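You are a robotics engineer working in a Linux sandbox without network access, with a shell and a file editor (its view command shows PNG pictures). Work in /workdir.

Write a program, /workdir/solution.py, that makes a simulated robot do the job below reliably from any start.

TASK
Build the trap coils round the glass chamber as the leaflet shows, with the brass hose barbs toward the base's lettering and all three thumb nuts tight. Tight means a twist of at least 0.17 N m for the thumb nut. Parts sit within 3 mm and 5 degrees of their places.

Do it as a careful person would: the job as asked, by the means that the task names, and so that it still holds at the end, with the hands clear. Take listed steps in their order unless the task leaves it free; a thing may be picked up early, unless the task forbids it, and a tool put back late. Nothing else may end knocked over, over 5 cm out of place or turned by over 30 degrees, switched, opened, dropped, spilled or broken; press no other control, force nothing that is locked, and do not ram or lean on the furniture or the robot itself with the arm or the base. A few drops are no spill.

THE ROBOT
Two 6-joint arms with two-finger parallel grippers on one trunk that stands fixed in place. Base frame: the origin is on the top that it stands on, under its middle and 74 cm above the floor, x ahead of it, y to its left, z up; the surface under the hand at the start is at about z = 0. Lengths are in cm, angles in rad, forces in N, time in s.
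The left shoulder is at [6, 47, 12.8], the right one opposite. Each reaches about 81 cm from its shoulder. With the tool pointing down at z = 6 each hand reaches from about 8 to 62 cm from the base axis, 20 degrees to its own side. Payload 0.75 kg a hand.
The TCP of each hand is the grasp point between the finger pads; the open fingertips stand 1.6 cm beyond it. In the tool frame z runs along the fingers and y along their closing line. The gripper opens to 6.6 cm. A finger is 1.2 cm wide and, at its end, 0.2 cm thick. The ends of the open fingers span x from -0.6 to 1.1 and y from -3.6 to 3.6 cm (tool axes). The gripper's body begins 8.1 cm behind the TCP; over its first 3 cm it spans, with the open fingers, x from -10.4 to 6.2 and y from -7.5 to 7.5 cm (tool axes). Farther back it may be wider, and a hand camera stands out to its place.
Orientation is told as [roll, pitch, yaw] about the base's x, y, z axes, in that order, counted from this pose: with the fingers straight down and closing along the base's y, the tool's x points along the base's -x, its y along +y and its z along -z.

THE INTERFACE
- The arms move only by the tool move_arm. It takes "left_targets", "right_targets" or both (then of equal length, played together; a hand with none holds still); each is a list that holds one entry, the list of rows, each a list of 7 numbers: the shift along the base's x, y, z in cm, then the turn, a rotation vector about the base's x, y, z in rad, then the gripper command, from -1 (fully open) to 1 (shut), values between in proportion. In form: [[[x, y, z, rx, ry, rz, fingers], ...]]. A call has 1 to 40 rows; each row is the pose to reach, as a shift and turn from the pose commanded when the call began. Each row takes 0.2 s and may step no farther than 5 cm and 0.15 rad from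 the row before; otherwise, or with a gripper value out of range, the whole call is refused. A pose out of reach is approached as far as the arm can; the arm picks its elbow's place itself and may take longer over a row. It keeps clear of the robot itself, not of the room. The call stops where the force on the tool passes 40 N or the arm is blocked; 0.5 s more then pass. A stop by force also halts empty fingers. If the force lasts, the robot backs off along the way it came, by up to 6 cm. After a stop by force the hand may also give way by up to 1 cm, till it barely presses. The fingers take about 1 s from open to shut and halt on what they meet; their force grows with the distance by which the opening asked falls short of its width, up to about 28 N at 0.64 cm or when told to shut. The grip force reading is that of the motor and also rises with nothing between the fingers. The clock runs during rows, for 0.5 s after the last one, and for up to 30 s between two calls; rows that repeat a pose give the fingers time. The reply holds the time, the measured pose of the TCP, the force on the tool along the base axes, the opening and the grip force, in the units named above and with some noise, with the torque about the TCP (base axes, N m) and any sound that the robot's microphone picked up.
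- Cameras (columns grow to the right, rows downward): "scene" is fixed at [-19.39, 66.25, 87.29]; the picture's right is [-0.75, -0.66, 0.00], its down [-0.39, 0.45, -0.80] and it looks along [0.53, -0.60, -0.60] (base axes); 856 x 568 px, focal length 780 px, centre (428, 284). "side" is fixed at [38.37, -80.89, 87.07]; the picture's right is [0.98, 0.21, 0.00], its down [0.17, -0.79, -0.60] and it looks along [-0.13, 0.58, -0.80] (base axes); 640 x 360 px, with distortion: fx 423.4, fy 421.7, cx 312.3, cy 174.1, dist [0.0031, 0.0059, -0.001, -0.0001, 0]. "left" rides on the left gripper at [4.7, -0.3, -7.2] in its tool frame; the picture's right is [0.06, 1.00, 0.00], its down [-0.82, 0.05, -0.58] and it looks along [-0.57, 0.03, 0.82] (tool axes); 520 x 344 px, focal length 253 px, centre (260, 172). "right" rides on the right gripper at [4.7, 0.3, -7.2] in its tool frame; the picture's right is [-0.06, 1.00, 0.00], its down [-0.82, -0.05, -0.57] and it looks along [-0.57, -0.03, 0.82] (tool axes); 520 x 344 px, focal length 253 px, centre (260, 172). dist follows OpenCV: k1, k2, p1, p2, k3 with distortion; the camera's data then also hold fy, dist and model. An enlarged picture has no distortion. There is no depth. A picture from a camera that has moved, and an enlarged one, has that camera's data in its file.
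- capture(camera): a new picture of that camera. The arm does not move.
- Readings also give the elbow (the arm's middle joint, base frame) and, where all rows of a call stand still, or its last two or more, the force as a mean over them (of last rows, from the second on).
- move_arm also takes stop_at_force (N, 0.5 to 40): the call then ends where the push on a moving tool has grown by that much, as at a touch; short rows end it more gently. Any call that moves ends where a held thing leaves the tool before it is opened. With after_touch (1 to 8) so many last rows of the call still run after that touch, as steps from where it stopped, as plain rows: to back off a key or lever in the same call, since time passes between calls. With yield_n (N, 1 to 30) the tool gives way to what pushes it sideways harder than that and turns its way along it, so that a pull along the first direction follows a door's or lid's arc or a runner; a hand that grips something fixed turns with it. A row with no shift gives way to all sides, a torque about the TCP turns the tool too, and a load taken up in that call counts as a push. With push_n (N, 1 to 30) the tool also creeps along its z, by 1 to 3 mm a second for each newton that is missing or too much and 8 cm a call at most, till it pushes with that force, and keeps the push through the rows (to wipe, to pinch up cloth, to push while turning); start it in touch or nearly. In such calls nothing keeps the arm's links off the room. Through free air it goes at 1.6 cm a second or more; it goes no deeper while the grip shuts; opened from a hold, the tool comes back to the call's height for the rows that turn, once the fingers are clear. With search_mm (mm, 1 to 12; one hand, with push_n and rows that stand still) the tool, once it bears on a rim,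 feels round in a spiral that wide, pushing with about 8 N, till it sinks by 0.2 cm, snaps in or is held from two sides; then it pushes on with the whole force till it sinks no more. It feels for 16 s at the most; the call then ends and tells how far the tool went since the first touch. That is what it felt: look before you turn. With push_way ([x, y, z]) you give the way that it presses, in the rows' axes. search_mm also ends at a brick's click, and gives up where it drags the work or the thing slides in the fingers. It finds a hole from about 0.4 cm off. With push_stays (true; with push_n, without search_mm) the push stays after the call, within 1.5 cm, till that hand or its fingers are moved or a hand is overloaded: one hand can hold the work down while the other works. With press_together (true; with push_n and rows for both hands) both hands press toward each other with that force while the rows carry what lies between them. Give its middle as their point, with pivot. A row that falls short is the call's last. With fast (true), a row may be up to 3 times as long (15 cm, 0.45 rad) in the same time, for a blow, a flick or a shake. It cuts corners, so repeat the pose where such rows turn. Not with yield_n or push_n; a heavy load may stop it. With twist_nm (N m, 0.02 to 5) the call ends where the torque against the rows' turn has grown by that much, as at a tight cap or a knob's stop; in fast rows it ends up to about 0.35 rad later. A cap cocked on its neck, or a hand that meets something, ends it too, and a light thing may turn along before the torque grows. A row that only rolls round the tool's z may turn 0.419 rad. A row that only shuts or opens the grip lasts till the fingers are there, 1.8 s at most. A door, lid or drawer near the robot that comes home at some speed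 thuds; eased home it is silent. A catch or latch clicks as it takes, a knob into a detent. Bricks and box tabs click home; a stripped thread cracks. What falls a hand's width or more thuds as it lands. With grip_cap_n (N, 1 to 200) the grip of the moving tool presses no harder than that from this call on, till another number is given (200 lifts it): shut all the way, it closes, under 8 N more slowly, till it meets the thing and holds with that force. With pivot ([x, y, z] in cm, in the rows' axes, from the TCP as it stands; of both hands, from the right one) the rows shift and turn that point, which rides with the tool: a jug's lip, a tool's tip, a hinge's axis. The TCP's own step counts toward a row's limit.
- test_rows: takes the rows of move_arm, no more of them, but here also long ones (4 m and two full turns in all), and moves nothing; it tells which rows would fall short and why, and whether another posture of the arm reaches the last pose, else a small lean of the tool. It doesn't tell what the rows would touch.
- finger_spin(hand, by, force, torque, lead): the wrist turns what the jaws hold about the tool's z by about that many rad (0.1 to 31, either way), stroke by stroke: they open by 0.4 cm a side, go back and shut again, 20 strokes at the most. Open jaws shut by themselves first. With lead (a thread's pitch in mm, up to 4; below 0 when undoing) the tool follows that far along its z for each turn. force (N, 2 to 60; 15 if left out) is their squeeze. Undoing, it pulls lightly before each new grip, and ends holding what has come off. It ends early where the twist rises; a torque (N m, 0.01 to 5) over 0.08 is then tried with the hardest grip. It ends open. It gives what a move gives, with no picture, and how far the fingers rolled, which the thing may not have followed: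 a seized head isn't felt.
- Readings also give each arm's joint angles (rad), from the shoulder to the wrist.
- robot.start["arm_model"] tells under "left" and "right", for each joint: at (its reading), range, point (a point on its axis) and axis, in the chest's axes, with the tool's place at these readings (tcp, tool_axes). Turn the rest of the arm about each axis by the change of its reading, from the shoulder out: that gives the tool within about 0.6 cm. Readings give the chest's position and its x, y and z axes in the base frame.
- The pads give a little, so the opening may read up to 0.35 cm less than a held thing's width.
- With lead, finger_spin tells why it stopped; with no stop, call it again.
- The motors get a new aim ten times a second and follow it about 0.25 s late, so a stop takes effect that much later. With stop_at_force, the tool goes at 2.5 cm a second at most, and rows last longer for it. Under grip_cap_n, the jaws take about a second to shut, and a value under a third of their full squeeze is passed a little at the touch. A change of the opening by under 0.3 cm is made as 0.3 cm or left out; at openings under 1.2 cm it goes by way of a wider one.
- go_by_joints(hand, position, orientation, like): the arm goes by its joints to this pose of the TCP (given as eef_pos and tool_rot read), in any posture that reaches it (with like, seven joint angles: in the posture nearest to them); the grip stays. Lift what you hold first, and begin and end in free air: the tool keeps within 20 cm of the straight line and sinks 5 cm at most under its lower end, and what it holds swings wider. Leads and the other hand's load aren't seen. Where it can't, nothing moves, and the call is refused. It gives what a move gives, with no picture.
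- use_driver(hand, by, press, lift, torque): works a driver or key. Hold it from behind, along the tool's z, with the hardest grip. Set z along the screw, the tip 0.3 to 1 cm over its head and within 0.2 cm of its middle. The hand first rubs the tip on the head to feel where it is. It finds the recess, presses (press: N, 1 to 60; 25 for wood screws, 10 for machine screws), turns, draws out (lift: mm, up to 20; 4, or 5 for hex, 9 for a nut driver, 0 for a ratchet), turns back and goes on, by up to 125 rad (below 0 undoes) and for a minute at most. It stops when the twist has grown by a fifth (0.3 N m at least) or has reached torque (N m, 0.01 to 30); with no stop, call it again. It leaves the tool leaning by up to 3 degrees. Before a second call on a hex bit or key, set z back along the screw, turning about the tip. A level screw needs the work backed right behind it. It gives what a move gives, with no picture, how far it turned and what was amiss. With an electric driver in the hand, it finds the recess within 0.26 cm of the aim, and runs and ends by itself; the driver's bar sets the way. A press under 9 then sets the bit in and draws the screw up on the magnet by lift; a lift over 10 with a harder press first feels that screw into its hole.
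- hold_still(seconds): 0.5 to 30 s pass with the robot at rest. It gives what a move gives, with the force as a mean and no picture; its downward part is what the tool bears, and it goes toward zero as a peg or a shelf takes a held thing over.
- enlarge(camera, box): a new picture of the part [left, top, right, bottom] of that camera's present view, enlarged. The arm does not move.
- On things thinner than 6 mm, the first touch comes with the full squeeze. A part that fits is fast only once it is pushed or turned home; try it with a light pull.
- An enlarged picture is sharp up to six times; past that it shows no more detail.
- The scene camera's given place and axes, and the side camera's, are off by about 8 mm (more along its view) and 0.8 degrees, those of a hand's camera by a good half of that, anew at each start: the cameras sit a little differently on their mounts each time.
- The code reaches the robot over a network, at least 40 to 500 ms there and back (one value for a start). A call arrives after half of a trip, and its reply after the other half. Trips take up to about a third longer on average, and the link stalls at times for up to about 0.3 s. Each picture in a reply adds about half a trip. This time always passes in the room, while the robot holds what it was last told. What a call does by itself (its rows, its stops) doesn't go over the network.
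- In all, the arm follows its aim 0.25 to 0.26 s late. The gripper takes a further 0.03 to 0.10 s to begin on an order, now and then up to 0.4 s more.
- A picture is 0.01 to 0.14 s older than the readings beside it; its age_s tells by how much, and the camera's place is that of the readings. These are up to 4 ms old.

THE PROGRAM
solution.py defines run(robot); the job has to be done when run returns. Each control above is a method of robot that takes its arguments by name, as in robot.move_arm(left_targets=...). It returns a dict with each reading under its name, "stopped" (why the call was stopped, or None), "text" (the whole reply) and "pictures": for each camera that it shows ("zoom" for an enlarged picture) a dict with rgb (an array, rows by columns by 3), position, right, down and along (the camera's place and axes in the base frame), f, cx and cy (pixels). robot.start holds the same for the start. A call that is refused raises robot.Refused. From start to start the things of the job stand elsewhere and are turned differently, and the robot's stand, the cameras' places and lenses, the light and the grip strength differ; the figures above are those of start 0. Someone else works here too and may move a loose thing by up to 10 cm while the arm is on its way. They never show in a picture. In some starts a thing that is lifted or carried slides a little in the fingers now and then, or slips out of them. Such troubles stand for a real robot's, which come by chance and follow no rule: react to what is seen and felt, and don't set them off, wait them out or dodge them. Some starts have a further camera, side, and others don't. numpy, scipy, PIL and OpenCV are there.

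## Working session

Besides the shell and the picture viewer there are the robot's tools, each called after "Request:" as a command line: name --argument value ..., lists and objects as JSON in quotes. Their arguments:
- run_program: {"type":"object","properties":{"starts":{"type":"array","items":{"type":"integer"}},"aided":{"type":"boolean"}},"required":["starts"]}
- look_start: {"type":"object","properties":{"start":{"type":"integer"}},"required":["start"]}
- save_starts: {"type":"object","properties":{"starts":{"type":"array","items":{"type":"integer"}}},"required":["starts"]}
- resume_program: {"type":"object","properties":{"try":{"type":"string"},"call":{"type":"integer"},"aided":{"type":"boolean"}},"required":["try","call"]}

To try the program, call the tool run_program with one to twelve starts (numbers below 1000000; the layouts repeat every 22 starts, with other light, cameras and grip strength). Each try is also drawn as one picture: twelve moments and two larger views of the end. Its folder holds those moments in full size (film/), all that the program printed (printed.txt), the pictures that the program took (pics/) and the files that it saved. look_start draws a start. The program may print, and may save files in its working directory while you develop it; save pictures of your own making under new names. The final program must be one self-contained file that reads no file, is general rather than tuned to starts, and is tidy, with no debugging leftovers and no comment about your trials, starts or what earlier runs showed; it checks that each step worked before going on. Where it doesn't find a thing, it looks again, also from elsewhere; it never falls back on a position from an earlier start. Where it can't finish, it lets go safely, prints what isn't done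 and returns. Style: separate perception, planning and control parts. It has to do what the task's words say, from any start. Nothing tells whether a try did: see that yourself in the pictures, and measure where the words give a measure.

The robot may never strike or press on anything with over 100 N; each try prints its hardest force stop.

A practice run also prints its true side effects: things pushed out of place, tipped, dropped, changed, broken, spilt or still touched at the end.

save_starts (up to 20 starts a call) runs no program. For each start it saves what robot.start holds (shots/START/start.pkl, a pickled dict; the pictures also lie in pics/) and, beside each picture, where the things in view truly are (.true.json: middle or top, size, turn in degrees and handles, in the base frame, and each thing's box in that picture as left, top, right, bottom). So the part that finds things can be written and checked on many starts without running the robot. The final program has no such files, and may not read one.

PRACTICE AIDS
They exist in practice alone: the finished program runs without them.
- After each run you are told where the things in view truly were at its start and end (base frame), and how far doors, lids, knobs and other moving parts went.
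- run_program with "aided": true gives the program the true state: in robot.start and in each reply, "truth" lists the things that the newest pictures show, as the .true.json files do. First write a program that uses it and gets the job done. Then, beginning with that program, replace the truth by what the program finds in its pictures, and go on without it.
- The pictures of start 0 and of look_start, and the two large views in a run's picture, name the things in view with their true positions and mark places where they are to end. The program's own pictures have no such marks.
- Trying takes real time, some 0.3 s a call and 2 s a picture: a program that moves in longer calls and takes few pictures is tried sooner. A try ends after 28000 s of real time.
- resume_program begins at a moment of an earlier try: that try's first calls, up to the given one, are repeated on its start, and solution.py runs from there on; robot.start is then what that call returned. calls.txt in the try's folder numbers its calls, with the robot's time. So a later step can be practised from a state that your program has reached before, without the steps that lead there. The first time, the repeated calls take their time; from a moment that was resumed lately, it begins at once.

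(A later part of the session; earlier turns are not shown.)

```bash
cd /workdir && ls && wc -l src/* && cat build.sh && ls runs | tail -20
```

```text
__pycache__
build.sh
dev
mont.py
pics
runs
shots
snap
solution.py
src
start0
   68 src/a2_arm.py
  121 src/a_geometry.py
  127 src/b2_shapes.py
  274 src/b_edges.py
   60 src/c_calib.py
  305 src/d_table.py
  339 src/e_plan.py
  250 src/f_hand.py
  311 src/g_worker.py
  182 src/h_task.py
 2037 total
#!/bin/bash
# build.sh final | dev
cd /workdir
if [ "$1" = final ]; then
python3 - <<'PY'
import glob
fs=sorted(glob.glob('/workdir/src/[a-z]_*.py')+glob.glob('/workdir/src/[a-z][0-9]_*.py'),key=lambda f:(f.split('/')[-1][0],f.split('/')[-1][1].replace('_','0')))
open('/workdir/solution.py','w').write('\n\n\n'.join(open(f).read().strip('\n') for f in fs)+'\n')
PY
else
mkdir -p snap; d=snap/$(date +%d%H%M%S).py
python3 - $d $2 <<'PY'
import glob,sys
fs=sorted(glob.glob('/workdir/src/[a-z]_*.py')+glob.glob('/workdir/src/[a-z][0-9]_*.py'),key=lambda f:(f.split('/')[-1][0],f.split('/')[-1][1].replace('_','0')))
s='\n\n\n'.join(open(f).read().strip('\n') for f in fs)+'\n'
s+='import glob, pickle, sys, time\nnp.set_printoptions(precision=2,suppress=True,linewidth=170)\n'+open('dev/geo.py').read().split('\n',1)[1]+open('dev/trace.py').read()
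s+=open(sys.argv[2]).read() if len(sys.argv)>2 else ''
open('/workdir/solution.py','w').write(s); open(sys.argv[1],'w').write(s)
PY
fi
python3 -m py_compile solution.py && wc -l solution.py
022_start14
022_start15
022_start16
022_start17
022_start18
022_start19
022_start22
022_start23
022_start28
022_start30
022_start32
022_start35
023_start0
023_start11
023_start3
023_start7
024_start14
024_start19
024_start3
024_start7
```

```bash
cd /workdir && cat src/a_geometry* src/b_edges* src/b2_shapes*
```

```text
"""Builds the trap coil stack: cooling plate, coil, glass chamber, three spacers, coil,
cooling plate and three thumb nuts.

The file has five parts: geometry, perception, planning, control and the task itself.
Lengths are in cm and angles in rad. Poses are 4 x 4 matrices.
"""
import contextlib
import copy
import itertools

import cv2
import numpy as np
from scipy.ndimage import distance_transform_edt, gaussian_filter1d, map_coordinates
from scipy.spatial import ConvexHull
from scipy.spatial.transform import Rotation

# ======================================================================================
# GEOMETRY
# ======================================================================================
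DEG = np.pi / 180
UP = np.array([0.0, 0.0, 1.0])
DOWNWARD = np.diag([-1.0, 1.0, -1.0])       # the tool's axes at roll = pitch = yaw = 0


def unit(v):
    v = np.asarray(v, float)
    return v / np.maximum(np.linalg.norm(v, axis=-1, keepdims=True), 1e-12)


def wrap(angle, period=2 * np.pi):
    return (angle + period / 2) % period - period / 2


def rot_x(a):
    c, s = np.cos(a), np.sin(a)
    return np.array([[1, 0, 0], [0, c, -s], [0, s, c]], float)


def rot_y(a):
    c, s = np.cos(a), np.sin(a)
    return np.array([[c, 0, s], [0, 1, 0], [-s, 0, c]], float)


def rot_z(a):
    c, s = np.cos(a), np.sin(a)
    return np.array([[c, -s, 0], [s, c, 0], [0, 0, 1]], float)


def exp_rot(w):
    return cv2.Rodrigues(np.asarray(w, float).reshape(3, 1))[0]


def log_rot(R):
    return Rotation.from_matrix(R).as_rotvec()


def rot_between(a, b):
    """The smallest rotation that takes direction a to direction b."""
    a, b = unit(a), unit(b)
    axis = np.cross(a, b)
    return exp_rot(unit(axis) * np.arctan2(np.linalg.norm(axis), a @ b))


def pose(R=None, p=(0, 0, 0)):
    T = np.eye(4)
    if R is not None:
        T[:3, :3] = R
    T[:3, 3] = p
    return T


def upright(x, y, z=0.0, yaw=0.0):
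    return pose(rot_z(yaw), (x, y, z))


def inverse(T):
    return pose(T[:3, :3].T, -T[:3, :3].T @ T[:3, 3])


def apply(T, points):
    return np.asarray(points, float) @ T[:3, :3].T + T[:3, 3]


def shifted(T, shift):
    return pose(T[:3, :3], T[:3, 3] + shift)


def at_height(T, height):
    return shifted(T, (height - T[2, 3]) * UP)


def nudged(T, step):
    """T moved by step = (turn, shift), both in its own axes."""
    return T @ pose(exp_rot(step[:3]), step[3:])


def difference(T, other):
    """The step with which nudged() takes T to other."""
    D = inverse(T) @ other
    return np.r_[log_rot(D[:3, :3]), D[:3, 3]]


def between(T, other, count):
    """So many poses along the straight way from T to other, the last of them other itself."""
    turn = log_rot(other[:3, :3] @ T[:3, :3].T)
    return [pose(exp_rot(turn * share) @ T[:3, :3], T[:3, 3] + share * (other[:3, 3] - T[:3, 3]))
            for share in np.arange(1, count + 1) / count]


def yaw_of(T):
    return np.arctan2(T[1, 0] - T[0, 1], T[0, 0] + T[1, 1])


def tilt_of(T):
    return np.arccos(np.clip(T[2, 2], -1, 1))


def heading(angle):
    return np.array([np.cos(angle), np.sin(angle), 0.0])


# ======================================================================================
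# PERCEPTION: shapes, pictures and fitting the one to the other
# ======================================================================================
class Shape:
    """A rigid thing: the edges that a camera can see on it and the solids that hide them."""

    def __init__(self, knurl=0.0):
        self.knurl = knurl                    # the pitch of the teeth along its edges, if it has any
        self.points, self.tangents, self.weights = np.zeros((0, 3)), np.zeros((0, 3)), np.zeros(0)
        self.fine = np.zeros(0, bool)         # the edges that only a close view shows
        self.barrels, self.tubes, self.hulls = [], [], []

    def add_edge(self, points, tangents, weight, fine=False):
        self.points = np.vstack([self.points, points])
        self.tangents = np.vstack([self.tangents, tangents])
        self.weights = np.r_[self.weights, np.full(len(points), weight)]
        self.fine = np.r_[self.fine, np.full(len(points), fine)]

    def circle(self, x, y, z, radius, count, weight=1.0, span=(0, 2 * np.pi), fine=False):
        a = span[0] + (np.arange(count) + 0.5) / count * (span[1] - span[0])
        c, s, o = np.cos(a), np.sin(a), np.zeros(count)
        self.add_edge(np.c_[x + radius * c, y + radius * s, o + z], np.c_[-s, c, o], weight, fine)

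    def line(self, a, b, count, weight=1.0):
        a, b = np.asarray(a, float), np.asarray(b, float)
        share = (np.arange(count)[:, None] + 0.5) / count
        self.add_edge(a + share * (b - a), np.tile(unit(b - a), (count, 1)), weight)

    def barrel(self, a, b, radius, count, weight=1.0):
        """A round side from a to b, whose outline depends on where it is seen from."""
        self.barrels.append((np.asarray(a, float), np.asarray(b, float), radius, count, weight))

    def tube(self, x, y, low, high, inner, outer):
        self.tubes.append((x, y, low, high, inner, outer))

    def box(self, low, high, turn=0.0):
        normals = np.vstack([np.eye(3), -np.eye(3)]) @ rot_z(turn).T
        self.hulls.append((normals, np.r_[high, -np.asarray(low, float)]))

    def hull(self, points):
        planes = np.unique(ConvexHull(points).equations.round(6), axis=0)
        self.hulls.append((planes[:, :3], -planes[:, 3]))

    def edges(self, eye, close):
        """Points, tangents and weights of the edges as seen from eye, hidden or not."""
        shown = ~self.fine | close
        points, tangents, weights = [self.points[shown]], [self.tangents[shown]], [self.weights[shown]]
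        for a, b, radius, count, weight in self.barrels:
            axis = unit(b - a)
            toward = eye - a - axis * ((eye - a) @ axis)
            cos = min(radius / max(np.linalg.norm(toward), 1e-6), 1.0)
            toward = unit(toward)
            aside = np.cross(axis, toward) * np.sqrt(1 - cos * cos)
            spine = a + (np.arange(count)[:, None] + 0.5) / count * (b - a)
            for side in (-1, 1):
                points.append(spine + radius * (cos * toward + side * aside))
                tangents.append(np.tile(axis, (count, 1)))
                weights.append(np.full(count, weight))
        return np.vstack(points), np.vstack(tangents), np.concatenate(weights)

    def hides(self, points, eye, grow=-0.03):
        """Which points lie in or behind this thing's solids, these grown by so much."""
        ray = eye - points
        ray = np.where(np.abs(ray) < 1e-9, 1e-9, ray)
        hidden = np.zeros(len(points), bool)
        flat = ray[:, 0] ** 2 + ray[:, 1] ** 2
        for x, y, low, high, inner, outer in self.tubes:
            ta, tb = (low - grow - points[:, 2]) / ray[:, 2], (high + grow - points[:, 2]) / ray[:, 2]
            t0, t1 = np.maximum(np.minimum(ta, tb), 0), np.minimum(np.maximum(ta, tb), 1)
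            dx, dy = points[:, 0] - x, points[:, 1] - y
            nearest = np.clip(-(dx * ray[:, 0] + dy * ray[:, 1]) / flat, t0, t1)
            r0, r1, least = (np.hypot(dx + t * ray[:, 0], dy + t * ray[:, 1]) for t in (t0, t1, nearest))
            hidden |= (t0 < t1) & (least < outer + grow) & (np.maximum(r0, r1) > inner - grow)
        for normals, offsets in self.hulls:
            rate = ray @ normals.T
            rate = np.where(np.abs(rate) < 1e-9, 1e-9, rate)
            t = (offsets + grow - points @ normals.T) / rate
            enter = np.max(np.where(rate < 0, t, 0), axis=1)
            leave = np.min(np.where(rate > 0, t, 1), axis=1)
            hidden |= np.maximum(enter, 0) < np.minimum(leave, 1)
        return hidden

    def distance(self, points):
        """About how far the points are from this thing's solids; less than 0 within them."""
        least = np.full(len(points), np.inf)
        for x, y, low, high, inner, outer in self.tubes:
            radius = np.hypot(points[:, 0] - x, points[:, 1] - y)
            aside = np.maximum(radius - outer, inner - radius if inner else -outer)
            above = np.maximum(points[:, 2] - high, low - points[:, 2])
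            least = np.minimum(least, np.where(np.minimum(aside, above) > 0, np.hypot(aside, above), np.maximum(aside, above)))
        for normals, offsets in self.hulls:
            least = np.minimum(least, np.max(points @ normals.T - offsets, axis=1))
        return least


class View:
    """A picture together with its camera's pose (x right, y down, z along the view)."""

    def __init__(self, picture, camera=None):
        self.rgb = np.ascontiguousarray(picture["rgb"][..., :3])
        self.f = float(picture["f"])
        self.centre = np.array([picture["cx"], picture["cy"]], float) - 0.5
        self.size = np.array(self.rgb.shape[1::-1])
        self.camera = self.camera_of(picture) if camera is None else camera
        self.blockers = []                    # (shape, pose, allowance) of what may stand in the way
        self.tone = cv2.GaussianBlur(16 * np.sqrt(self.rgb.astype(np.float32) + 8), (0, 0), 0.8)
        steps = np.linalg.norm(self.tone[::3, 2:] - self.tone[::3, :-2], axis=2) / 2
        self.grain = max(float(np.percentile(steps, 40)), 0.35)

    @staticmethod
    def camera_of(picture):
        axes = np.array([picture[k] for k in ("right", "down", "along")], float).T
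        return pose(Rotation.from_matrix(axes).as_matrix(), picture["position"])

    def project(self, points):
        local = apply(inverse(self.camera), points)
        return self.centre + self.f * local[..., :2] / np.maximum(local[..., 2:], 1e-3)

    def rays(self, pixels):
        flat = (np.asarray(pixels, float) - self.centre) / self.f
        return np.concatenate([flat, np.ones_like(flat[..., :1])], -1) @ self.camera[:3, :3].T

    def on_level(self, pixels, height):
        """Where the pixels' rays meet the level plane at this height."""
        eye, rays = self.camera[:3, 3], self.rays(pixels)
        return eye + rays * ((height - eye[2]) / np.minimum(rays[..., 2:], -1e-3))

    def contains(self, pixels, margin=2):
        return np.all((pixels >= margin) & (pixels <= self.size - 1 - margin), axis=-1)

    def sample(self, image, pixels):
        grid = np.asarray(pixels, np.float32).reshape(len(pixels), -1, 2)
        values = cv2.remap(image, grid, None, cv2.INTER_LINEAR, borderMode=cv2.BORDER_REPLICATE)
        return values.reshape(pixels.shape[:-1] + image.shape[2:])

    def edges_near(self, pixels, normals, reach, length):
        """Offsets and strengths (0 to 1) of the picture's edges along each normal, evened over a length."""
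        steps = np.arange(-np.ceil(reach) - 2, np.ceil(reach) + 2.5)
        line = pixels[:, None] + steps[None, :, None] * normals[:, None]
        along, count = np.c_[-normals[:, 1], normals[:, 0]][:, None], int(length / 1.5) + 1
        beside = ((np.arange(count) + 0.5) / count - 0.5) * length
        profiles = [self.sample(self.tone, line + k * along) for k in beside]
        profile = np.mean(profiles, axis=0)
        slope = np.linalg.norm(profile[:, 2:] - profile[:, :-2], axis=2) / 2
        askew = np.linalg.norm(profiles[-1] - profiles[0], axis=2)[:, 2:-2] / np.ptp(beside)
        a, b, c = slope[:, :-2], slope[:, 1:-1], slope[:, 2:]
        peak = (b > a) & (b >= c) & (b > 2.2 * self.grain) & (askew < 0.45 * b + self.grain)
        peak &= self.contains(line[:, 2:-2])
        offsets = steps[2:-2] + 0.5 * (a - c) / np.minimum(a - 2 * b + c, -1e-6)
        strength = np.where(peak, b * b / (b * b + (5 * self.grain) ** 2), 0)
        strength *= (b / np.maximum(slope.max(axis=1, keepdims=True), 1e-6)) ** 0.25
        best = np.argsort(-strength, axis=1)[:, :4]
        return np.take_along_axis(offsets, best, 1), np.take_along_axis(strength, best, 1)


class Outline:
    """The edges of a shape that one view should show when the shape is at pose T."""

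    def __init__(self, shape, T, view):
        self.view, self.knurl = view, shape.knurl
        eye = view.camera[:3, 3]
        own_eye = apply(inverse(T), eye)
        self.scale = view.f / max(np.linalg.norm(own_eye - shape.points.mean(axis=0)), 1.0)    # px per cm
        points, tangents, weights = shape.edges(own_eye, self.scale > 24)
        placed = apply(T, points)
        pixels = view.project(placed)
        keep = view.contains(pixels, 3) & ((placed - eye) @ view.camera[:3, 2] > 1.0)
        keep[keep] = ~shape.hides(points[keep], own_eye)
        for other, place, grow in view.blockers:
            back = inverse(place)
            keep[keep] = ~other.hides(apply(back, placed[keep]), apply(back, eye), grow)
        self.points, self.weights, self.pixels = points[keep], weights[keep], pixels[keep]
        along = unit(view.project(apply(T, self.points + 0.01 * tangents[keep])) - self.pixels)
        self.normals = np.c_[-along[:, 1], along[:, 0]]

    def search(self, reach):
        self.reach = reach
        self.offsets, self.strengths = self.view.edges_near(self.pixels, self.normals, reach, max(self.knurl * self.scale, 3.9))

    def linearise(self, T):
        """How far each point has moved along its normal, and the slope of that by a step of T."""
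        M = inverse(self.view.camera) @ T
        local = apply(M, self.points)
        depth = np.maximum(local[:, 2:], 1e-3)
        flat = local[:, :2] / depth
        moved = np.sum((self.view.centre + self.view.f * flat - self.pixels) * self.normals, axis=1)
        by_point = np.c_[self.normals, -np.sum(flat * self.normals, axis=1)] * (self.view.f / depth)
        by_shift = by_point @ M[:3, :3]
        return moved, np.c_[np.cross(self.points, by_shift), by_shift]

    def match(self, moved, width):
        """Residual and weight of the likeliest picture edge for each point."""
        gaps = self.offsets - moved[:, None]
        likely = self.strengths / (1 + (gaps / width) ** 2) ** 2
        rows, best = np.arange(len(gaps)), np.argmax(likely, axis=1)
        return gaps[rows, best], likely[rows, best] * self.weights


class Fit:
    """A fitted pose, its covariance, and the share of expected edges that were found."""

    def __init__(self, T, covariance, support, count):
        self.T, self.covariance, self.support, self.count = T, covariance, support, count


def spread(turn, shift):
    """Covariance of a pose from the standard deviations of its turn and its shift."""
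    return np.diag(np.r_[np.broadcast_to(turn, 3), np.broadcast_to(shift, 3)] ** 2)


def fit_shape(shape, views, start, prior, reach, mean=None):
    """Moves the shape from start, by about reach (cm) at most, till its edges lie on the views'."""
    mean = start if mean is None else mean
    T, stiffness = start, np.linalg.inv(prior)
    information, outlines = stiffness, []
    for stage in (reach, reach / 2.2, reach / 5, 0.0):
        outlines = [o for o in (Outline(shape, T, v) for v in views) if len(o.points)]
        for outline in outlines:
            outline.search(min(max(stage * outline.scale, 3.0), 60.0))
        for narrowing in (0.7, 0.5, 0.35, 0.25, 0.25):
            information, pull = stiffness.copy(), -stiffness @ difference(mean, T)
            for outline in outlines:
                moved, slope = outline.linearise(T)
                width = narrowing * outline.reach
                gaps, weights = outline.match(moved, width)
                weighted = slope * (weights / (0.6 + 0.5 * width) ** 2)[:, None]
                information += weighted.T @ slope
                pull += weighted.T @ gaps
            T = nudged(T, np.linalg.solve(information, pull))
    found = expected = 0.0
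    for outline in outlines:
        gaps = np.abs(outline.offsets - outline.linearise(T)[0][:, None])
        close = gaps < max(1.0, min(0.03 * outline.scale, 2.5))
        found += outline.weights @ np.any(close & (outline.strengths > 0.15), axis=1)
        expected += outline.weights.sum()
    return Fit(T, np.linalg.inv(information), found / max(expected, 1e-6), expected)


def peaks(score, apart, keep):
    """Indices of the highest local maxima, the best first."""
    found = np.argwhere(score >= cv2.dilate(score, np.ones((2 * apart + 1,) * 2, np.uint8)))
    chosen = []
    for index in found[np.argsort(-score[tuple(found.T)], kind="stable")]:
        if all(np.abs(index - other).max() > apart for other in chosen):
            chosen.append(index)
            if len(chosen) == keep:
                break
    return [tuple(index) for index in chosen]


def slide_shape(shape, view, T, reach):
    """Poses at which the shape's outline, slid over the picture by up to reach (cm), fits best."""
    outline = Outline(shape, T, view)
    if len(outline.points) < 8:
        return []
    shrink = min(1.0, 22 / (reach * outline.scale), 40 / outline.scale) if reach < 1.5 else min(1.0, 45 / (reach * outline.scale))
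    tone = cv2.resize(view.tone, None, fx=shrink, fy=shrink, interpolation=cv2.INTER_AREA)
    gx, gy = (cv2.Sobel(tone, cv2.CV_32F, *order, scale=1 / 8) for order in ((1, 0), (0, 1)))
    xx, xy, yy = ((a * b).sum(axis=2) for a, b in ((gx, gx), (gx, gy), (gy, gy)))
    norm = xx + yy + (5 * view.grain) ** 2
    field = cv2.GaussianBlur(np.dstack([(xx - yy) / norm, 2 * xy / norm, 0.3 * (xx + yy) / norm]), (0, 0), 0.7)
    span = int(np.ceil(reach * outline.scale * shrink))
    field = cv2.copyMakeBorder(field, span + 1, span + 1, span + 1, span + 1, cv2.BORDER_CONSTANT)
    score = np.zeros((2 * span + 1, 2 * span + 1), np.float32)
    corners = np.round((outline.pixels + 0.5) * shrink - 0.5).astype(int) + 1
    for (u, v), (nx, ny), weight in zip(corners, outline.normals, outline.weights):
        window = field[v:v + 2 * span + 1, u:u + 2 * span + 1]
        score += window @ np.float32([nx * nx - ny * ny, 2 * nx * ny, 1]) * weight
    middle = apply(T, outline.points.mean(axis=0))
    depth = (middle - view.camera[:3, 3]) @ view.camera[:3, 2]
    axes = view.camera[:3, :2] * (depth / view.f / shrink)
    return [shifted(T, axes @ np.array([u - span, v - span])) for v, u in peaks(score, 2, 3)]


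# The kit's measures. Each part's frame has its origin in the middle of its underside; on the base
# and the rings x points to a rod or an ear, and the lettering and the hose barbs lie toward -x.
BASE_HALF, BASE_TOP, SOCKET_TOP = 7.0, 1.0, 1.97
ROD_RADIUS, ROD_TOP = 0.29, 11.87
RODS = np.array([5.2 * heading(k * 120 * DEG) for k in range(3)])
RING_INNER, RING_OUTER, EAR_RADIUS, BARB_ASIDE = 2.2, 4.1, 0.85, 0.9
BARBS, BESIDE_BARBS = (np.array([(x, y, 0.55) for x in (-4.6, -4.9, -5.2, -5.5) for y in ys])
                       for ys in ((-BARB_ASIDE, BARB_ASIDE), (-2.0, 0.0, 2.0)))


def base_shape():
    shape, a = Shape(), BASE_HALF - 0.02
    corners = [(a, a), (-a, a), (-a, -a), (a, -a)]
    for here, there in zip(corners, corners[1:] + corners[:1]):
        shape.line((*here, BASE_TOP), (*there, BASE_TOP), 30)
        shape.circle(*np.sign(here) * 6.1, BASE_TOP + 0.05, 0.43, 8, 0.3)
    shape.box((-a, -a, 0), (a, a, BASE_TOP))
    for x, y, _ in RODS:
        shape.barrel((x, y, BASE_TOP), (x, y, ROD_TOP - 0.2), ROD_RADIUS - 0.01, 20)
        shape.circle(x, y, ROD_TOP, 0.2, 8)
        shape.tube(x, y, BASE_TOP, ROD_TOP - 0.12, 0, ROD_RADIUS - 0.01)
    for radius in (1.29, 1.7):
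        shape.circle(0, 0, SOCKET_TOP, radius, 24, 0.7)
    shape.tube(0, 0, BASE_TOP, SOCKET_TOP, 1.29, 1.7)
    return shape


def ring_shape(height, barbs):
    shape = Shape()
    for z, weight in ((height, 1.0), (0.0, 0.5)):
        shape.circle(0, 0, z, RING_INNER, 36, weight)
        for k, (x, y, _) in enumerate(RODS):
            ear = k * 120 * DEG
            shape.circle(0, 0, z, RING_OUTER, 20, weight, (ear + 0.11, ear + 120 * DEG - 0.11))
            shape.circle(x, y, z, EAR_RADIUS, 16, weight, (ear - 2.5, ear + 2.5))
    shape.tube(0, 0, 0, height, RING_INNER, RING_OUTER)
    for k, (x, y, _) in enumerate(RODS):
        shape.circle(x, y, height - 0.12, 0.34, 10)
        shape.barrel((x, y, 0), (x, y, height), EAR_RADIUS, 4, 0.6)
        shape.tube(x, y, 0, height, 0.46, EAR_RADIUS)
        shape.tube(x, y, 0, height - 0.12, 0.34, EAR_RADIUS)
        shape.box((4.0, -0.4, 0), (4.6, 0.4, height), k * 120 * DEG)
    for y in (-BARB_ASIDE, BARB_ASIDE) if barbs else ():
        shape.barrel((-4.7, y, 0.5), (-5.8, y, 0.5), 0.28, 4, 0.5)
        shape.box((-5.9, y - 0.25, 0.25), (-4.0, y + 0.25, 0.75))
    return shape


def spacer_shape():
    shape = Shape()
    for end, bore in ((0, 0.12), (3.6, 3.48)):
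        shape.circle(0, 0, end, 0.7, 24)
        shape.circle(0, 0, bore, 0.34, 16)
    shape.barrel((0, 0, 0), (0, 0, 3.6), 0.7, 18)
    shape.tube(0, 0, 0, 3.6, 0.46, 0.7)
    shape.tube(0, 0, 0.12, 3.48, 0.34, 0.7)
    return shape


def nut_shape():
    """A knurled disc on a narrow boss."""
    shape = Shape(knurl=0.32)
    shape.circle(0, 0, 1.3, 1.208, 48)
    shape.circle(0, 0, 0.4, 1.208, 48, 0.7)
    shape.circle(0, 0, 1.3, 0.325, 20)
    shape.circle(0, 0, 0, 0.69, 24, fine=True)
    shape.circle(0, 0, 0, 0.42, 20, fine=True)
    shape.barrel((0, 0, 0.4), (0, 0, 1.3), 1.24, 5)
    shape.tube(0, 0, 0.4, 1.3, 0.325, 1.208)
    shape.tube(0, 0, 0, 0.5, 0.42, 0.69)
    return shape


def glass_shape():
    shape = Shape()
    shape.circle(0, 0, 7.0, 0.8, 20, fine=True)
    shape.circle(0, 0, 6.8, 1.0, 20)
    shape.barrel((0, 0, 1.2), (0, 0, 6.8), 1.0, 20, 0.7)
    shape.circle(0, 0, 1.2, 1.0, 24, fine=True)
    shape.circle(0, 0, 1.2, 1.245, 24)
    shape.circle(0, 0, 0, 1.245, 24, 0.7)
    shape.barrel((0, 0, 0), (0, 0, 1.2), 1.245, 6)
    shape.tube(0, 0, 0, 1.2, 0, 1.245)
    shape.tube(0, 0, 1.2, 6.8, 0, 1.0)
    return shape


def finger_shape(opening):
    """Both fingers, in the tool's frame."""
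    shape = Shape()
    wedge = [(-0.25, 0.85, 0.2, 1.6), (-1.0, 2.0, 2.45, -4.0)]          # x from, x to, thickness, z
    carriage = [(-1.0, 2.0, 4.0, -3.9), (-1.6, 2.2, 4.0, -8.0)]
    for side, sections in itertools.product((-1, 1), (wedge, carriage)):
        shape.hull([(x, side * (opening / 2 + y), z) for x0, x1, thick, z in sections
                    for x in (x0, x1) for y in (0, thick)])
    return shape


class Kind:
    """A sort of part. Its symmetry tells in how many turns about its axis it looks the same."""

    def __init__(self, name, shape, height, radius, symmetry):
        self.name, self.shape, self.height, self.radius = name, shape, height, radius
        self.ring = symmetry <= 3
        self.turns = [upright(0, 0, 0, 2 * np.pi * k / symmetry) for k in range(symmetry)]
        self.middle = height / 2 * UP

    def heights(self, T):
        """The lowest and the highest level that the part reaches at this pose."""
        levels = apply(T, self.shape.points)[:, 2]
        return levels.min(), levels.max()

    def resting(self, quarters):
        """The part on the table over the origin: upright (0), on its side (1) or upside down (2)."""
        T = pose(rot_y(quarters * 90 * DEG)) @ pose(p=-self.middle)
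        return shifted(T, -self.heights(T)[0] * UP)


BASE = base_shape()
PLATE = Kind("cooling plate", ring_shape(1.0, barbs=True), 1.0, 6.05, 1)
COIL = Kind("coil", ring_shape(1.8, barbs=False), 1.8, 6.05, 3)
GLASS = Kind("glass chamber", glass_shape(), 7.0, 1.25, 24)
SPACER = Kind("spacer", spacer_shape(), 3.6, 0.7, 24)
NUT = Kind("thumb nut", nut_shape(), 1.3, 1.25, 24)
LEAST_SUPPORT = 0.5                         # share of a shape's edges that have to be seen to trust a fit
```

```bash
cd /workdir && cat src/a2_arm* src/c_calib* src/d_table*
```

```text
class Arm:
    """Kinematics of one arm: waist, shoulder, elbow, forearm roll, wrist pitch and wrist roll.

    The shoulder's angle counts from the vertical and the elbow's from the straight arm.
    """

    def __init__(self, start, side):
        model = start["arm_model"][side]
        chest = np.array(start["chest position"], float)
        points, tcp = np.array(model["point"], float) + chest, np.array(model["tcp"], float) + chest
        self.side, self.shoulder, self.stand = side, points[1], np.eye(4)
        self.upper = np.linalg.norm(points[3] - points[1])
        self.fore = np.linalg.norm(points[5] - points[3])
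        self.hand = np.linalg.norm(tcp - points[5])
        motors = [0, 1, 3, 4, 5, 6]
        at_start = self.joints(self.read_pose(start), strict=False)
        zero = (at_start - np.array(model["at"])[motors]) * [0, 1, 1, 0, 1, 0]
        self.low, self.high = (np.array(model["range"], float)[motors] + zero[:, None]).T

    def standing(self, stand):
        """The same arm, told in a frame in which the robot's base frame has the pose stand."""
        arm = copy.copy(self)
        arm.stand = stand
        return arm

    def read_pose(self, reply):
        turn = Rotation.from_euler("xyz", reply[self.side + "_tool_rot"]).as_matrix()
        return pose(turn @ DOWNWARD, reply[self.side + "_eef_pos"])

    def chain(self, q):
        """The elbow, the wrist and the tool's pose."""
        waist = rot_z(q[0])
        elbow = self.shoulder + waist @ rot_y(q[1])[:, 2] * self.upper
        R = waist @ rot_y(q[1] + q[2])
        wrist = elbow + R[:, 2] * self.fore
        R = R @ rot_z(q[3]) @ rot_y(q[4]) @ rot_z(q[5])
        return apply(self.stand, elbow), apply(self.stand, wrist), self.stand @ pose(R, wrist + R[:, 2] * self.hand)

    def tool(self, q):
        return self.chain(q)[2]

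    def joints(self, T, strict=True, margin=0.08):
        """Joint angles for a tool pose; if strict, None where it is not well within reach."""
        T = inverse(self.stand) @ T
        wrist = T[:3, 3] - self.hand * T[:3, 2] - self.shoulder
        cos = (wrist @ wrist - self.upper ** 2 - self.fore ** 2) / (2 * self.upper * self.fore)
        elbow = np.arccos(np.clip(cos, -1, 1))
        waist = np.arctan2(wrist[1], wrist[0])
        shoulder = (np.arctan2(np.hypot(*wrist[:2]), wrist[2])
                    - np.arctan2(self.fore * np.sin(elbow), self.upper + self.fore * np.cos(elbow)))
        M = (rot_z(waist) @ rot_y(shoulder + elbow)).T @ T[:3, :3]
        q = np.array([waist, shoulder, elbow, np.arctan2(M[1, 2], M[0, 2]),
                      np.arccos(np.clip(M[2, 2], -1, 1)), np.arctan2(M[2, 1], -M[2, 0])])
        if strict and (min(elbow, q[4]) < 0.22 + margin or abs(q[3]) > 1.3
                       or np.any(q < self.low + margin) or np.any(q > self.high - margin)):
            return None
        return q

    def slopes(self, q):
        """Turn and shift of the tool, in base axes, for a small turn of each joint."""
        T, columns = self.tool(q), []
        for step in np.eye(6) * 1e-5:
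            moved = self.tool(q + step)
            D = moved[:3, :3] @ T[:3, :3].T
            columns.append(np.r_[D[2, 1], D[0, 2], D[1, 0], moved[:3, 3] - T[:3, 3]] / 1e-5)
        return np.array(columns).T


class Calibration:
    """The errors of an arm's joint readings, of its camera's mount and of its stand, worked out
    from sights of the kit's base, whose frame is the one that everything is told in."""

    PRIOR = np.r_[[0.4 * DEG] * 3, [2.5 * DEG] * 3, [0.45 * DEG] * 3, [0.45] * 3,
                  0.5 * DEG, 0.5 * DEG, 2.0 * DEG, 2.0, 2.0, 0.3]

    def __init__(self, arm, start, stand):
        self.arm, self.given_stand = arm, stand
        self.given_mount = inverse(arm.read_pose(start)) @ View.camera_of(start["pictures"][arm.side])
        self.values, self.covariance = np.zeros(18), np.diag(self.PRIOR ** 2)
        self.sights = []

    @property
    def offsets(self):
        return self.values[:6]

    @property
    def mount(self):
        return nudged(self.given_mount, self.values[6:12])

    @property
    def stand(self):
        return nudged(np.eye(4), self.values[12:]) @ self.given_stand

    def read_joints(self, picture):
        return self.arm.joints(View.camera_of(picture) @ inverse(self.given_mount), strict=False)

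    def camera(self, read):
        return self.stand @ self.arm.tool(read + self.offsets) @ self.mount

    def slopes(self, read):
        """How the base, as the camera sees it, moves with each of the values."""
        kept, seen, columns = self.values, inverse(self.camera(read)), []
        for step in np.eye(18) * 1e-5:
            self.values = kept + step
            columns.append(difference(seen, inverse(self.camera(read))) / 1e-5)
        self.values = kept
        return np.array(columns).T

    def doubt(self, read):
        """Covariance of the base's pose, as the camera should see it."""
        slopes = self.slopes(read)
        return slopes @ self.covariance @ slopes.T + spread(0.15 * DEG, 0.06)

    def add(self, read, seen, covariance):
        """Takes in one more sight: the base's pose in the camera's frame at these readings."""
        self.sights.append((read, seen, np.linalg.inv(covariance + spread(0.05 * DEG, 0.02))))
        for _ in range(3 if len(self.sights) < 8 else 1):
            information = np.diag(self.PRIOR ** -2.0)
            pull = -information @ self.values
            for read, seen, stiffness in self.sights:
                slopes, gap = self.slopes(read), difference(inverse(self.camera(read)), seen)
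                weighted = stiffness / (1 + gap @ stiffness @ gap / 30) @ slopes
                information = information + slopes.T @ weighted
                pull = pull + weighted.T @ gap
            self.covariance = np.linalg.inv(information)
            self.values = self.values + self.covariance @ pull


# ======================================================================================
# PERCEPTION: the mat and what stands on it
# ======================================================================================
class Mat:
    """Where a view shows the bare green mat, and where something blue or brass."""

    def __init__(self, view):
        logs = np.log(cv2.GaussianBlur(view.rgb.astype(np.float32), (0, 0), 0.7) + 6)
        chroma = logs[..., ::2] - logs[..., 1:2]                    # red and blue against green
        green = np.all(chroma < -0.1, axis=2)
        for _ in range(3):
            usual = np.median(chroma[green], axis=0) if green.sum() > 200 else np.float32([-0.25, -0.33])
            green = np.all(np.abs(chroma - usual) < 0.1, axis=2)
        red, blue = np.moveaxis(chroma - usual, 2, 0)
        self.view = view
        self.bare = ((red > -0.2) & (red < 0.125) & (np.abs(blue) < 0.16)).astype(np.float32)
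        self.blue = (blue > 0.55).astype(np.float32)
        self.brass = ((red > 0.22) & (blue < 0.0)).astype(np.float32)
        self.inland = cv2.distanceTransform(self.bare.astype(np.uint8), cv2.DIST_L2, 3)

    def at(self, layer, points):
        """A layer's values where these points show; 0 for points out of view."""
        pixels = self.view.project(points)
        values, shown = np.zeros(pixels.shape[:-1], np.float32), self.view.contains(pixels)
        values[shown] = map_coordinates(layer, pixels[shown].T[::-1], order=1)
        return values

    def free(self, points, margin):
        """Which points have bare mat behind them and for so many cm all round."""
        distance = np.linalg.norm(points - self.view.camera[:3, 3], axis=-1)
        return self.at(self.inland, points) > 1 + margin * self.view.f / distance


def level_grid(low, high, cell):
    """Points (rows along x, columns along y) on the table's top."""
    xs, ys = (np.arange(a, b, cell) for a, b in zip(low, high))
    return np.dstack([*np.meshgrid(xs, ys, indexing="ij"), np.zeros((len(xs), len(ys)))])


def square_places(view, keep=4):
    """Poses at which a square of the base's size lies on the mat, in a view told in the robot's frame."""
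    cell = 0.5
    grid = level_grid((0, -75), (85, 75), cell) + BASE_TOP / 2 * UP
    mat = Mat(view)
    seen = mat.at(1 - 2 * mat.bare, grid)
    offsets = level_grid((-13, -13), (13.1, 13.1), cell)
    yaws, scores = np.arange(0, 90, 6) * DEG, []
    for yaw in yaws:
        out = np.abs(offsets @ rot_z(yaw)).max(axis=2) - BASE_HALF
        inside, border = (out < -0.3) & (out > -3), (out > 0.7) & (out < 2.2)
        scores.append(cv2.filter2D(seen, -1, inside / inside.sum() - border / border.sum(), borderType=cv2.BORDER_CONSTANT))
    scores = np.array(scores)
    return [upright(*grid[index][:2], 0, yaws[scores[:, index[0], index[1]].argmax()])
            for index in peaks(scores.max(axis=0), 10, keep)]


def find_base(view):
    """The base's pose in the robot's frame, or None. Its rods tell which side is the lettered one."""
    prior = spread([0.02, 0.02, 0.1], 1.0)
    fits = [fit_shape(BASE, [view], T @ upright(0, 0, 0, k * 90 * DEG), prior, 0.9) for T in square_places(view) for k in range(4)]
    best = max(fits, key=lambda fit: fit.support * (fit.count > 240))
    if best.support < 0.65 or best.count <= 240:
        return None
    return upright(*view.on_level(view.project(best.T[:3, 3]), 0)[:2], 0, yaw_of(best.T))


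class Part:
    def __init__(self, kind, T, support=1.0):
        self.kind, self.T, self.support = kind, T, support

    @property
    def quarters(self):
        return quarters_of(self.T)

    @property
    def middle(self):
        return apply(self.T, self.kind.middle)

    @property
    def radius(self):
        """How far it reaches over the table from its middle."""
        return max(self.kind.radius, self.kind.height / 2 if self.quarters == 1 else 0)

    def like_poses(self):
        """The poses in which it would look the same; a spacer is alike at both ends."""
        poses = [self.T @ turn for turn in self.kind.turns]
        if self.kind is SPACER and self.quarters:
            poses += [T @ pose(rot_x(np.pi), 2 * SPACER.middle) for T in poses]
        return poses


def quarters_of(T):
    """By how many quarter turns a part at this pose is tipped over."""
    return round(tilt_of(T) / (90 * DEG))


def on_table(kind, T):
    """The pose T, brought down onto the table, and set flat there unless the part leans on something."""
    flat, R = quarters_of(T) * 90 * DEG, T[:3, :3]
    if abs(tilt_of(T) - flat) < 6 * DEG:
        R = rot_between(R[:, 2], np.cos(flat) * UP + np.sin(flat) * unit(R[:, 2] * [1, 1, 0])) @ R
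    T = pose(R, apply(T, kind.middle) - R @ kind.middle)
    return shifted(T, -kind.heights(T)[0] * UP)


def turned_like(T, other):
    """The pose T of a round part, turned about its own axis to match the other pose."""
    return pose(rot_between(other[:3, 2], T[:3, 2]) @ other[:3, :3], T[:3, 3])


def fit_resting(kind, views, start, reach, leaning=False):
    """Fits a part that rests on the table, about at the pose start."""
    tilt, height = (0.15, 0.25) if leaning or tilt_of(start) > DEG else (0.004, 0.08)
    prior = spread([tilt, tilt, 0.08 if kind.ring else 0.001], 0.0)
    prior[3:, 3:] = start[:3, :3].T @ np.diag([1.0, 1.0, height ** 2]) @ start[:3, :3]
    return fit_shape(kind.shape, views, start, prior, reach)


def merit(kind, fit):
    """A fit's support, less what speaks against it if the part hovers over the table or sinks into it."""
    return fit.support - 0.5 * max(abs(kind.heights(fit.T)[0]) - 0.1, 0)


def find_near(kind, view, T, reach):
    """The best fit of a part that rests on the table within reach (cm) of the pose T."""
    level = apply(T, kind.middle)[2]
    places = [view.on_level(view.project(apply(slid, kind.middle)), level) for slid in slide_shape(kind.shape, view, T, reach)]
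    starts = [T] + [shifted(T, place - apply(T, kind.middle)) for place in places]
    return max((fit_resting(kind, [view], start, 0.5) for start in starts), key=lambda fit: fit.support)


def other_way_up(views, fit):
    """A better fit of a nut that lies flat, with its boss at the other side; or None. It takes a close view."""
    flip = pose(rot_y(np.pi), 1.7 * UP)                             # about the middle of the disc
    other = fit_resting(NUT, views, on_table(NUT, fit.T @ flip), 0.3, leaning=True)
    boss_up = 0.05 if quarters_of(other.T) == 2 else -0.05          # the boss's edges are the fainter ones
    return other if merit(NUT, other) + boss_up > merit(NUT, fit) else None


def best_fit(shape, views, starts, prior, reaches):
    fits = (fit_shape(shape, views, start, prior, reach) for start in starts for reach in reaches)
    return max(fits, key=lambda fit: fit.support)


def fit_held(kind, views, T, tool):
    """Fits a part in the fingers, where it may have slid down, swung or turned from the pose T."""
    prior = spread([0.06, 0.06, 0.06 if kind.ring else 0.001], 0.3)
    pads = tool @ upright(0, 0, 1.0)
    swings = [pads @ pose(exp_rot(np.array(turn) * DEG)) @ inverse(pads)
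              for turn in ((0, 0, 0), (0, -3, 0), (0, 3, 0), (-2, 0, 0), (2, 0, 0))]
    turns = [upright(0, 0, 0, angle * DEG) for angle in (-4, 4, -8, 8) if kind.ring]
    starts = [swing @ T for swing in swings] + [T @ turn for turn in turns]
    starts += [shifted(T, -drop * UP) for drop in (0.3, 0.6, 0.9)]
    best = best_fit(kind.shape, views, starts, prior, (0.12, 0.35))
    starts = [swing @ shifted(best.T, -drop * UP) for swing in swings for drop in (0, 0.3)]
    return max(best, best_fit(kind.shape, views, starts, prior, (0.15,)), key=lambda fit: fit.support)


def fit_stacked(kind, views, T, lifts):
    """Fits a part that is on the rods or in the socket, about so far above the pose T."""
    prior = spread([0.03, 0.03, 0.01 if kind.ring else 0.001], [0.08, 0.08, 0.5])
    return best_fit(kind.shape, views, [shifted(T, lift * UP) for lift in lifts], prior, (0.12, 0.3))


def sight_base(views, doubt):
    """Fits the base near the origin, given the covariance of where the camera should see it."""
    origin = np.eye(4)
    reach = min(3 * np.sqrt(np.diag(doubt))[3:].max() + 0.2, 7.0)
    starts = [origin] + (slide_shape(BASE, views[0], origin, reach) if reach > 0.5 else [])
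    return max((fit_shape(BASE, views, start, 4 * doubt, min(reach, 1.0), mean=origin) for start in starts),
               key=lambda fit: fit.support)


def barb_evidence(mats, T):
    """For a cooling plate's three like poses, how much speaks for the hose barbs being on that side."""
    barbs, flanks = (np.array([apply(T @ turn, points) for turn in COIL.turns]) for points in (BARBS, BESIDE_BARBS))
    return sum((2 * mat.at(mat.brass - mat.bare, barbs).mean(axis=1) + mat.at(mat.bare - 2 * mat.brass, flanks).mean(axis=1))
               for mat in mats)


class Survey:
    """Carves away all space through which some view sees the mat; what is left may be solid."""

    REACH, CELL, CEILING = 56.0, 0.2, 29

    def __init__(self, views):
        self.mats = [Mat(view) for view in views]

    def heights(self):
        """A grid of 1 cm and the height that things have at most at each of its points."""
        grid = level_grid((-90, -90), (90, 90), 1.0)
        heights = np.full(grid.shape[:2], float(self.CEILING))
        for level in (0, 1, 2, 3, 4.5, 6, 8, 10, 12, 14, 17, 20, 23, 26):
            for mat in self.mats:
                unknown = heights > level
                heights[unknown] = np.where(mat.free(grid[unknown] + level * UP, 0.4), level, heights[unknown])
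        return grid, heights

    def solid(self, grid, level):
        """From 1, where no view sees the mat through a point at this level, to 0."""
        return 1 - np.clip(sum(mat.at(mat.bare, grid + level * UP) for mat in self.mats) / 2.5, 0, 1)

    def best_views(self, kind, T, count=4):
        """The views that show most of a part at this pose, and from nearest."""
        outlines = [Outline(kind.shape, T, mat.view) for mat in self.mats]
        worth = [len(o.points) ** 2 * o.scale * self.amid_mat(mat, kind, T) for o, mat in zip(outlines, self.mats)]
        return [self.mats[k].view for k in np.argsort(worth)[::-1][:count] if worth[k] > 0]

    @staticmethod
    def amid_mat(mat, kind, T):
        around = apply(T, [[(kind.radius + 0.8) * heading(a) for a in np.arange(12) * 30 * DEG]])
        return float(mat.at(mat.bare, around).mean())

    def parts(self, maybe_fallen=()):
        """All loose parts that can be made out, the surest first. Those of some kinds may have fallen over."""
        grid = level_grid((-self.REACH,) * 2, (self.REACH,) * 2, self.CELL)
        low = self.solid(grid, 0.5)
        low[np.abs(grid).max(axis=2) < BASE_HALF + 0.1] = 0
        rings = self.rings(grid, low)
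        self.erase(rings, grid, low)
        small = self.standing_parts(grid, low)
        self.erase([part for part in small if part.support > 0.7 and part.kind is not NUT], grid, low)
        for kind in maybe_fallen:
            small += self.fallen_parts(kind, grid, low)
        return sorted(rings + without_doubles(small), key=lambda part: -part.support)

    @staticmethod
    def erase(parts, grid, low):
        for part in parts:
            near = np.linalg.norm(grid - part.middle, axis=2) < part.radius + 3
            low[near] *= part.kind.shape.distance(apply(inverse(part.T), grid[near] + 0.5 * UP)) > 0.15

    def share(self, image, inner, outer):
        """For each cell, the image's mean over a ring of these radii round it."""
        radius = np.linalg.norm(level_grid((-6, -6), (6.1, 6.1), self.CELL), axis=2)
        kernel = ((radius >= inner) & (radius <= outer)).astype(np.float32)
        return cv2.filter2D(image.astype(np.float32), -1, kernel / kernel.sum())

    def rings(self, grid, low):
        score = self.share(low, 2.4, 3.9) - 0.4 * self.share(low, 0, 1.8) - 0.8 * self.share(low, 4.4, 5.4)
        found = []
        for index in peaks(score, 20, 8):
            if score[index] < 0.3:
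                break
            turns = [upright(*grid[index][:2], 0, yaw) for yaw in np.arange(0, 360, 4) * DEG]
            ears = self.solid(np.array([apply(T, np.vstack([RODS, 1.1 * RODS])) for T in turns]), 0.6).mean(axis=1)
            wall = np.array([apply(T, [[3.15, 0, 0.9]]) for T in turns])
            kind = PLATE if sorted(mat.at(mat.blue, wall).mean() for mat in self.mats)[-2] > 0.4 else COIL
            start = turns[gaussian_filter1d(ears, 1.5, mode="wrap").argmax()]
            fit = self.fit_ring(kind, start)
            if kind is PLATE:
                fit = self.fit_ring(kind, on_table(kind, fit.T) @ COIL.turns[barb_evidence(self.mats, fit.T).argmax()])
            found.append(Part(kind, on_table(kind, fit.T), fit.support))
        return [part for part in found if part.support > LEAST_SUPPORT]

    def fit_ring(self, kind, start):
        views = self.best_views(kind, start)
        flat = fit_resting(kind, views, start, 0.8)
        if flat.support > 0.7:
            return flat
        leaning = fit_resting(kind, views, flat.T, 1.2, leaning=True)
        return leaning if merit(kind, leaning) > flat.support + 0.1 else flat

    def standing_parts(self, grid, low):
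        high, found = self.solid(grid, 2.8), []
        slim = np.minimum(self.share(low, 0, 0.6), self.share(high, 0, 0.6)) - self.share(low, 1.1, 1.8)
        wide = self.share(low, 0, 1.1) - self.share(low, 1.6, 2.2)
        for score, kinds in ((slim, [SPACER, GLASS]), (wide, [NUT, GLASS])):
            for index in peaks(score, 6, 16):
                for kind in kinds if score[index] > 0.25 else ():
                    start = upright(*grid[index][:2])
                    fit = fit_resting(kind, self.best_views(kind, start), start, 0.7)
                    found.append(Part(kind, upright(*fit.T[:2, 3]), merit(kind, fit)))
        return without_doubles(found)

    def fallen_parts(self, kind, grid, low):
        """Parts that lie on their side, upside down or leaning. Of the glass only its foot shows as solid."""
        score, found = self.share(low, 0, 0.8) - self.share(low, 2.0, 2.8), []
        lying = pose(p=(2.9 if kind is GLASS else 0, 0, 0)) @ kind.resting(1)
        rests = [upright(0, 0, 0, yaw) @ lying for yaw in np.arange(0, 180 if kind is SPACER else 360, 30) * DEG]
        rests += [kind.resting(0), kind.resting(2)] if kind is NUT else []
        for index in peaks(score, 8, 12):
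            brass = sorted(float(mat.at(mat.brass, grid[index][None] + UP)[0]) for mat in self.mats)[-3] > 0.5
            if score[index] > 0.25 and (brass or kind is not NUT):
                starts = [shifted(rest, grid[index]) for rest in rests]
                views = self.best_views(kind, starts[0])
                fit = max((fit_resting(kind, views, start, 0.8, leaning=True) for start in starts), key=lambda fit: merit(kind, fit))
                found.append(Part(kind, level_across(on_table(kind, fit.T)), merit(kind, fit) - 0.05))
        return found


def level_across(T):
    """The pose T of a round part, turned about its own axis so that its y is level."""
    R = rot_z(np.arctan2(T[1, 2], T[0, 2])) @ rot_y(tilt_of(T))
    return pose(R, T[:3, 3])


def without_doubles(parts):
    """Of parts that claim the same place the surest; the glass goes first, as its foot is like a nut."""
    chosen = []
    for part in sorted(parts, key=lambda part: -part.support - 0.2 * (part.kind is GLASS)):
        spine = apply(part.T, np.outer(np.linspace(0, part.kind.height, 8), UP))
        if part.support > LEAST_SUPPORT and all(other.kind.shape.distance(apply(inverse(other.T), spine)).min() > 0.5 for other in chosen):
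            chosen.append(part)
    return chosen
```

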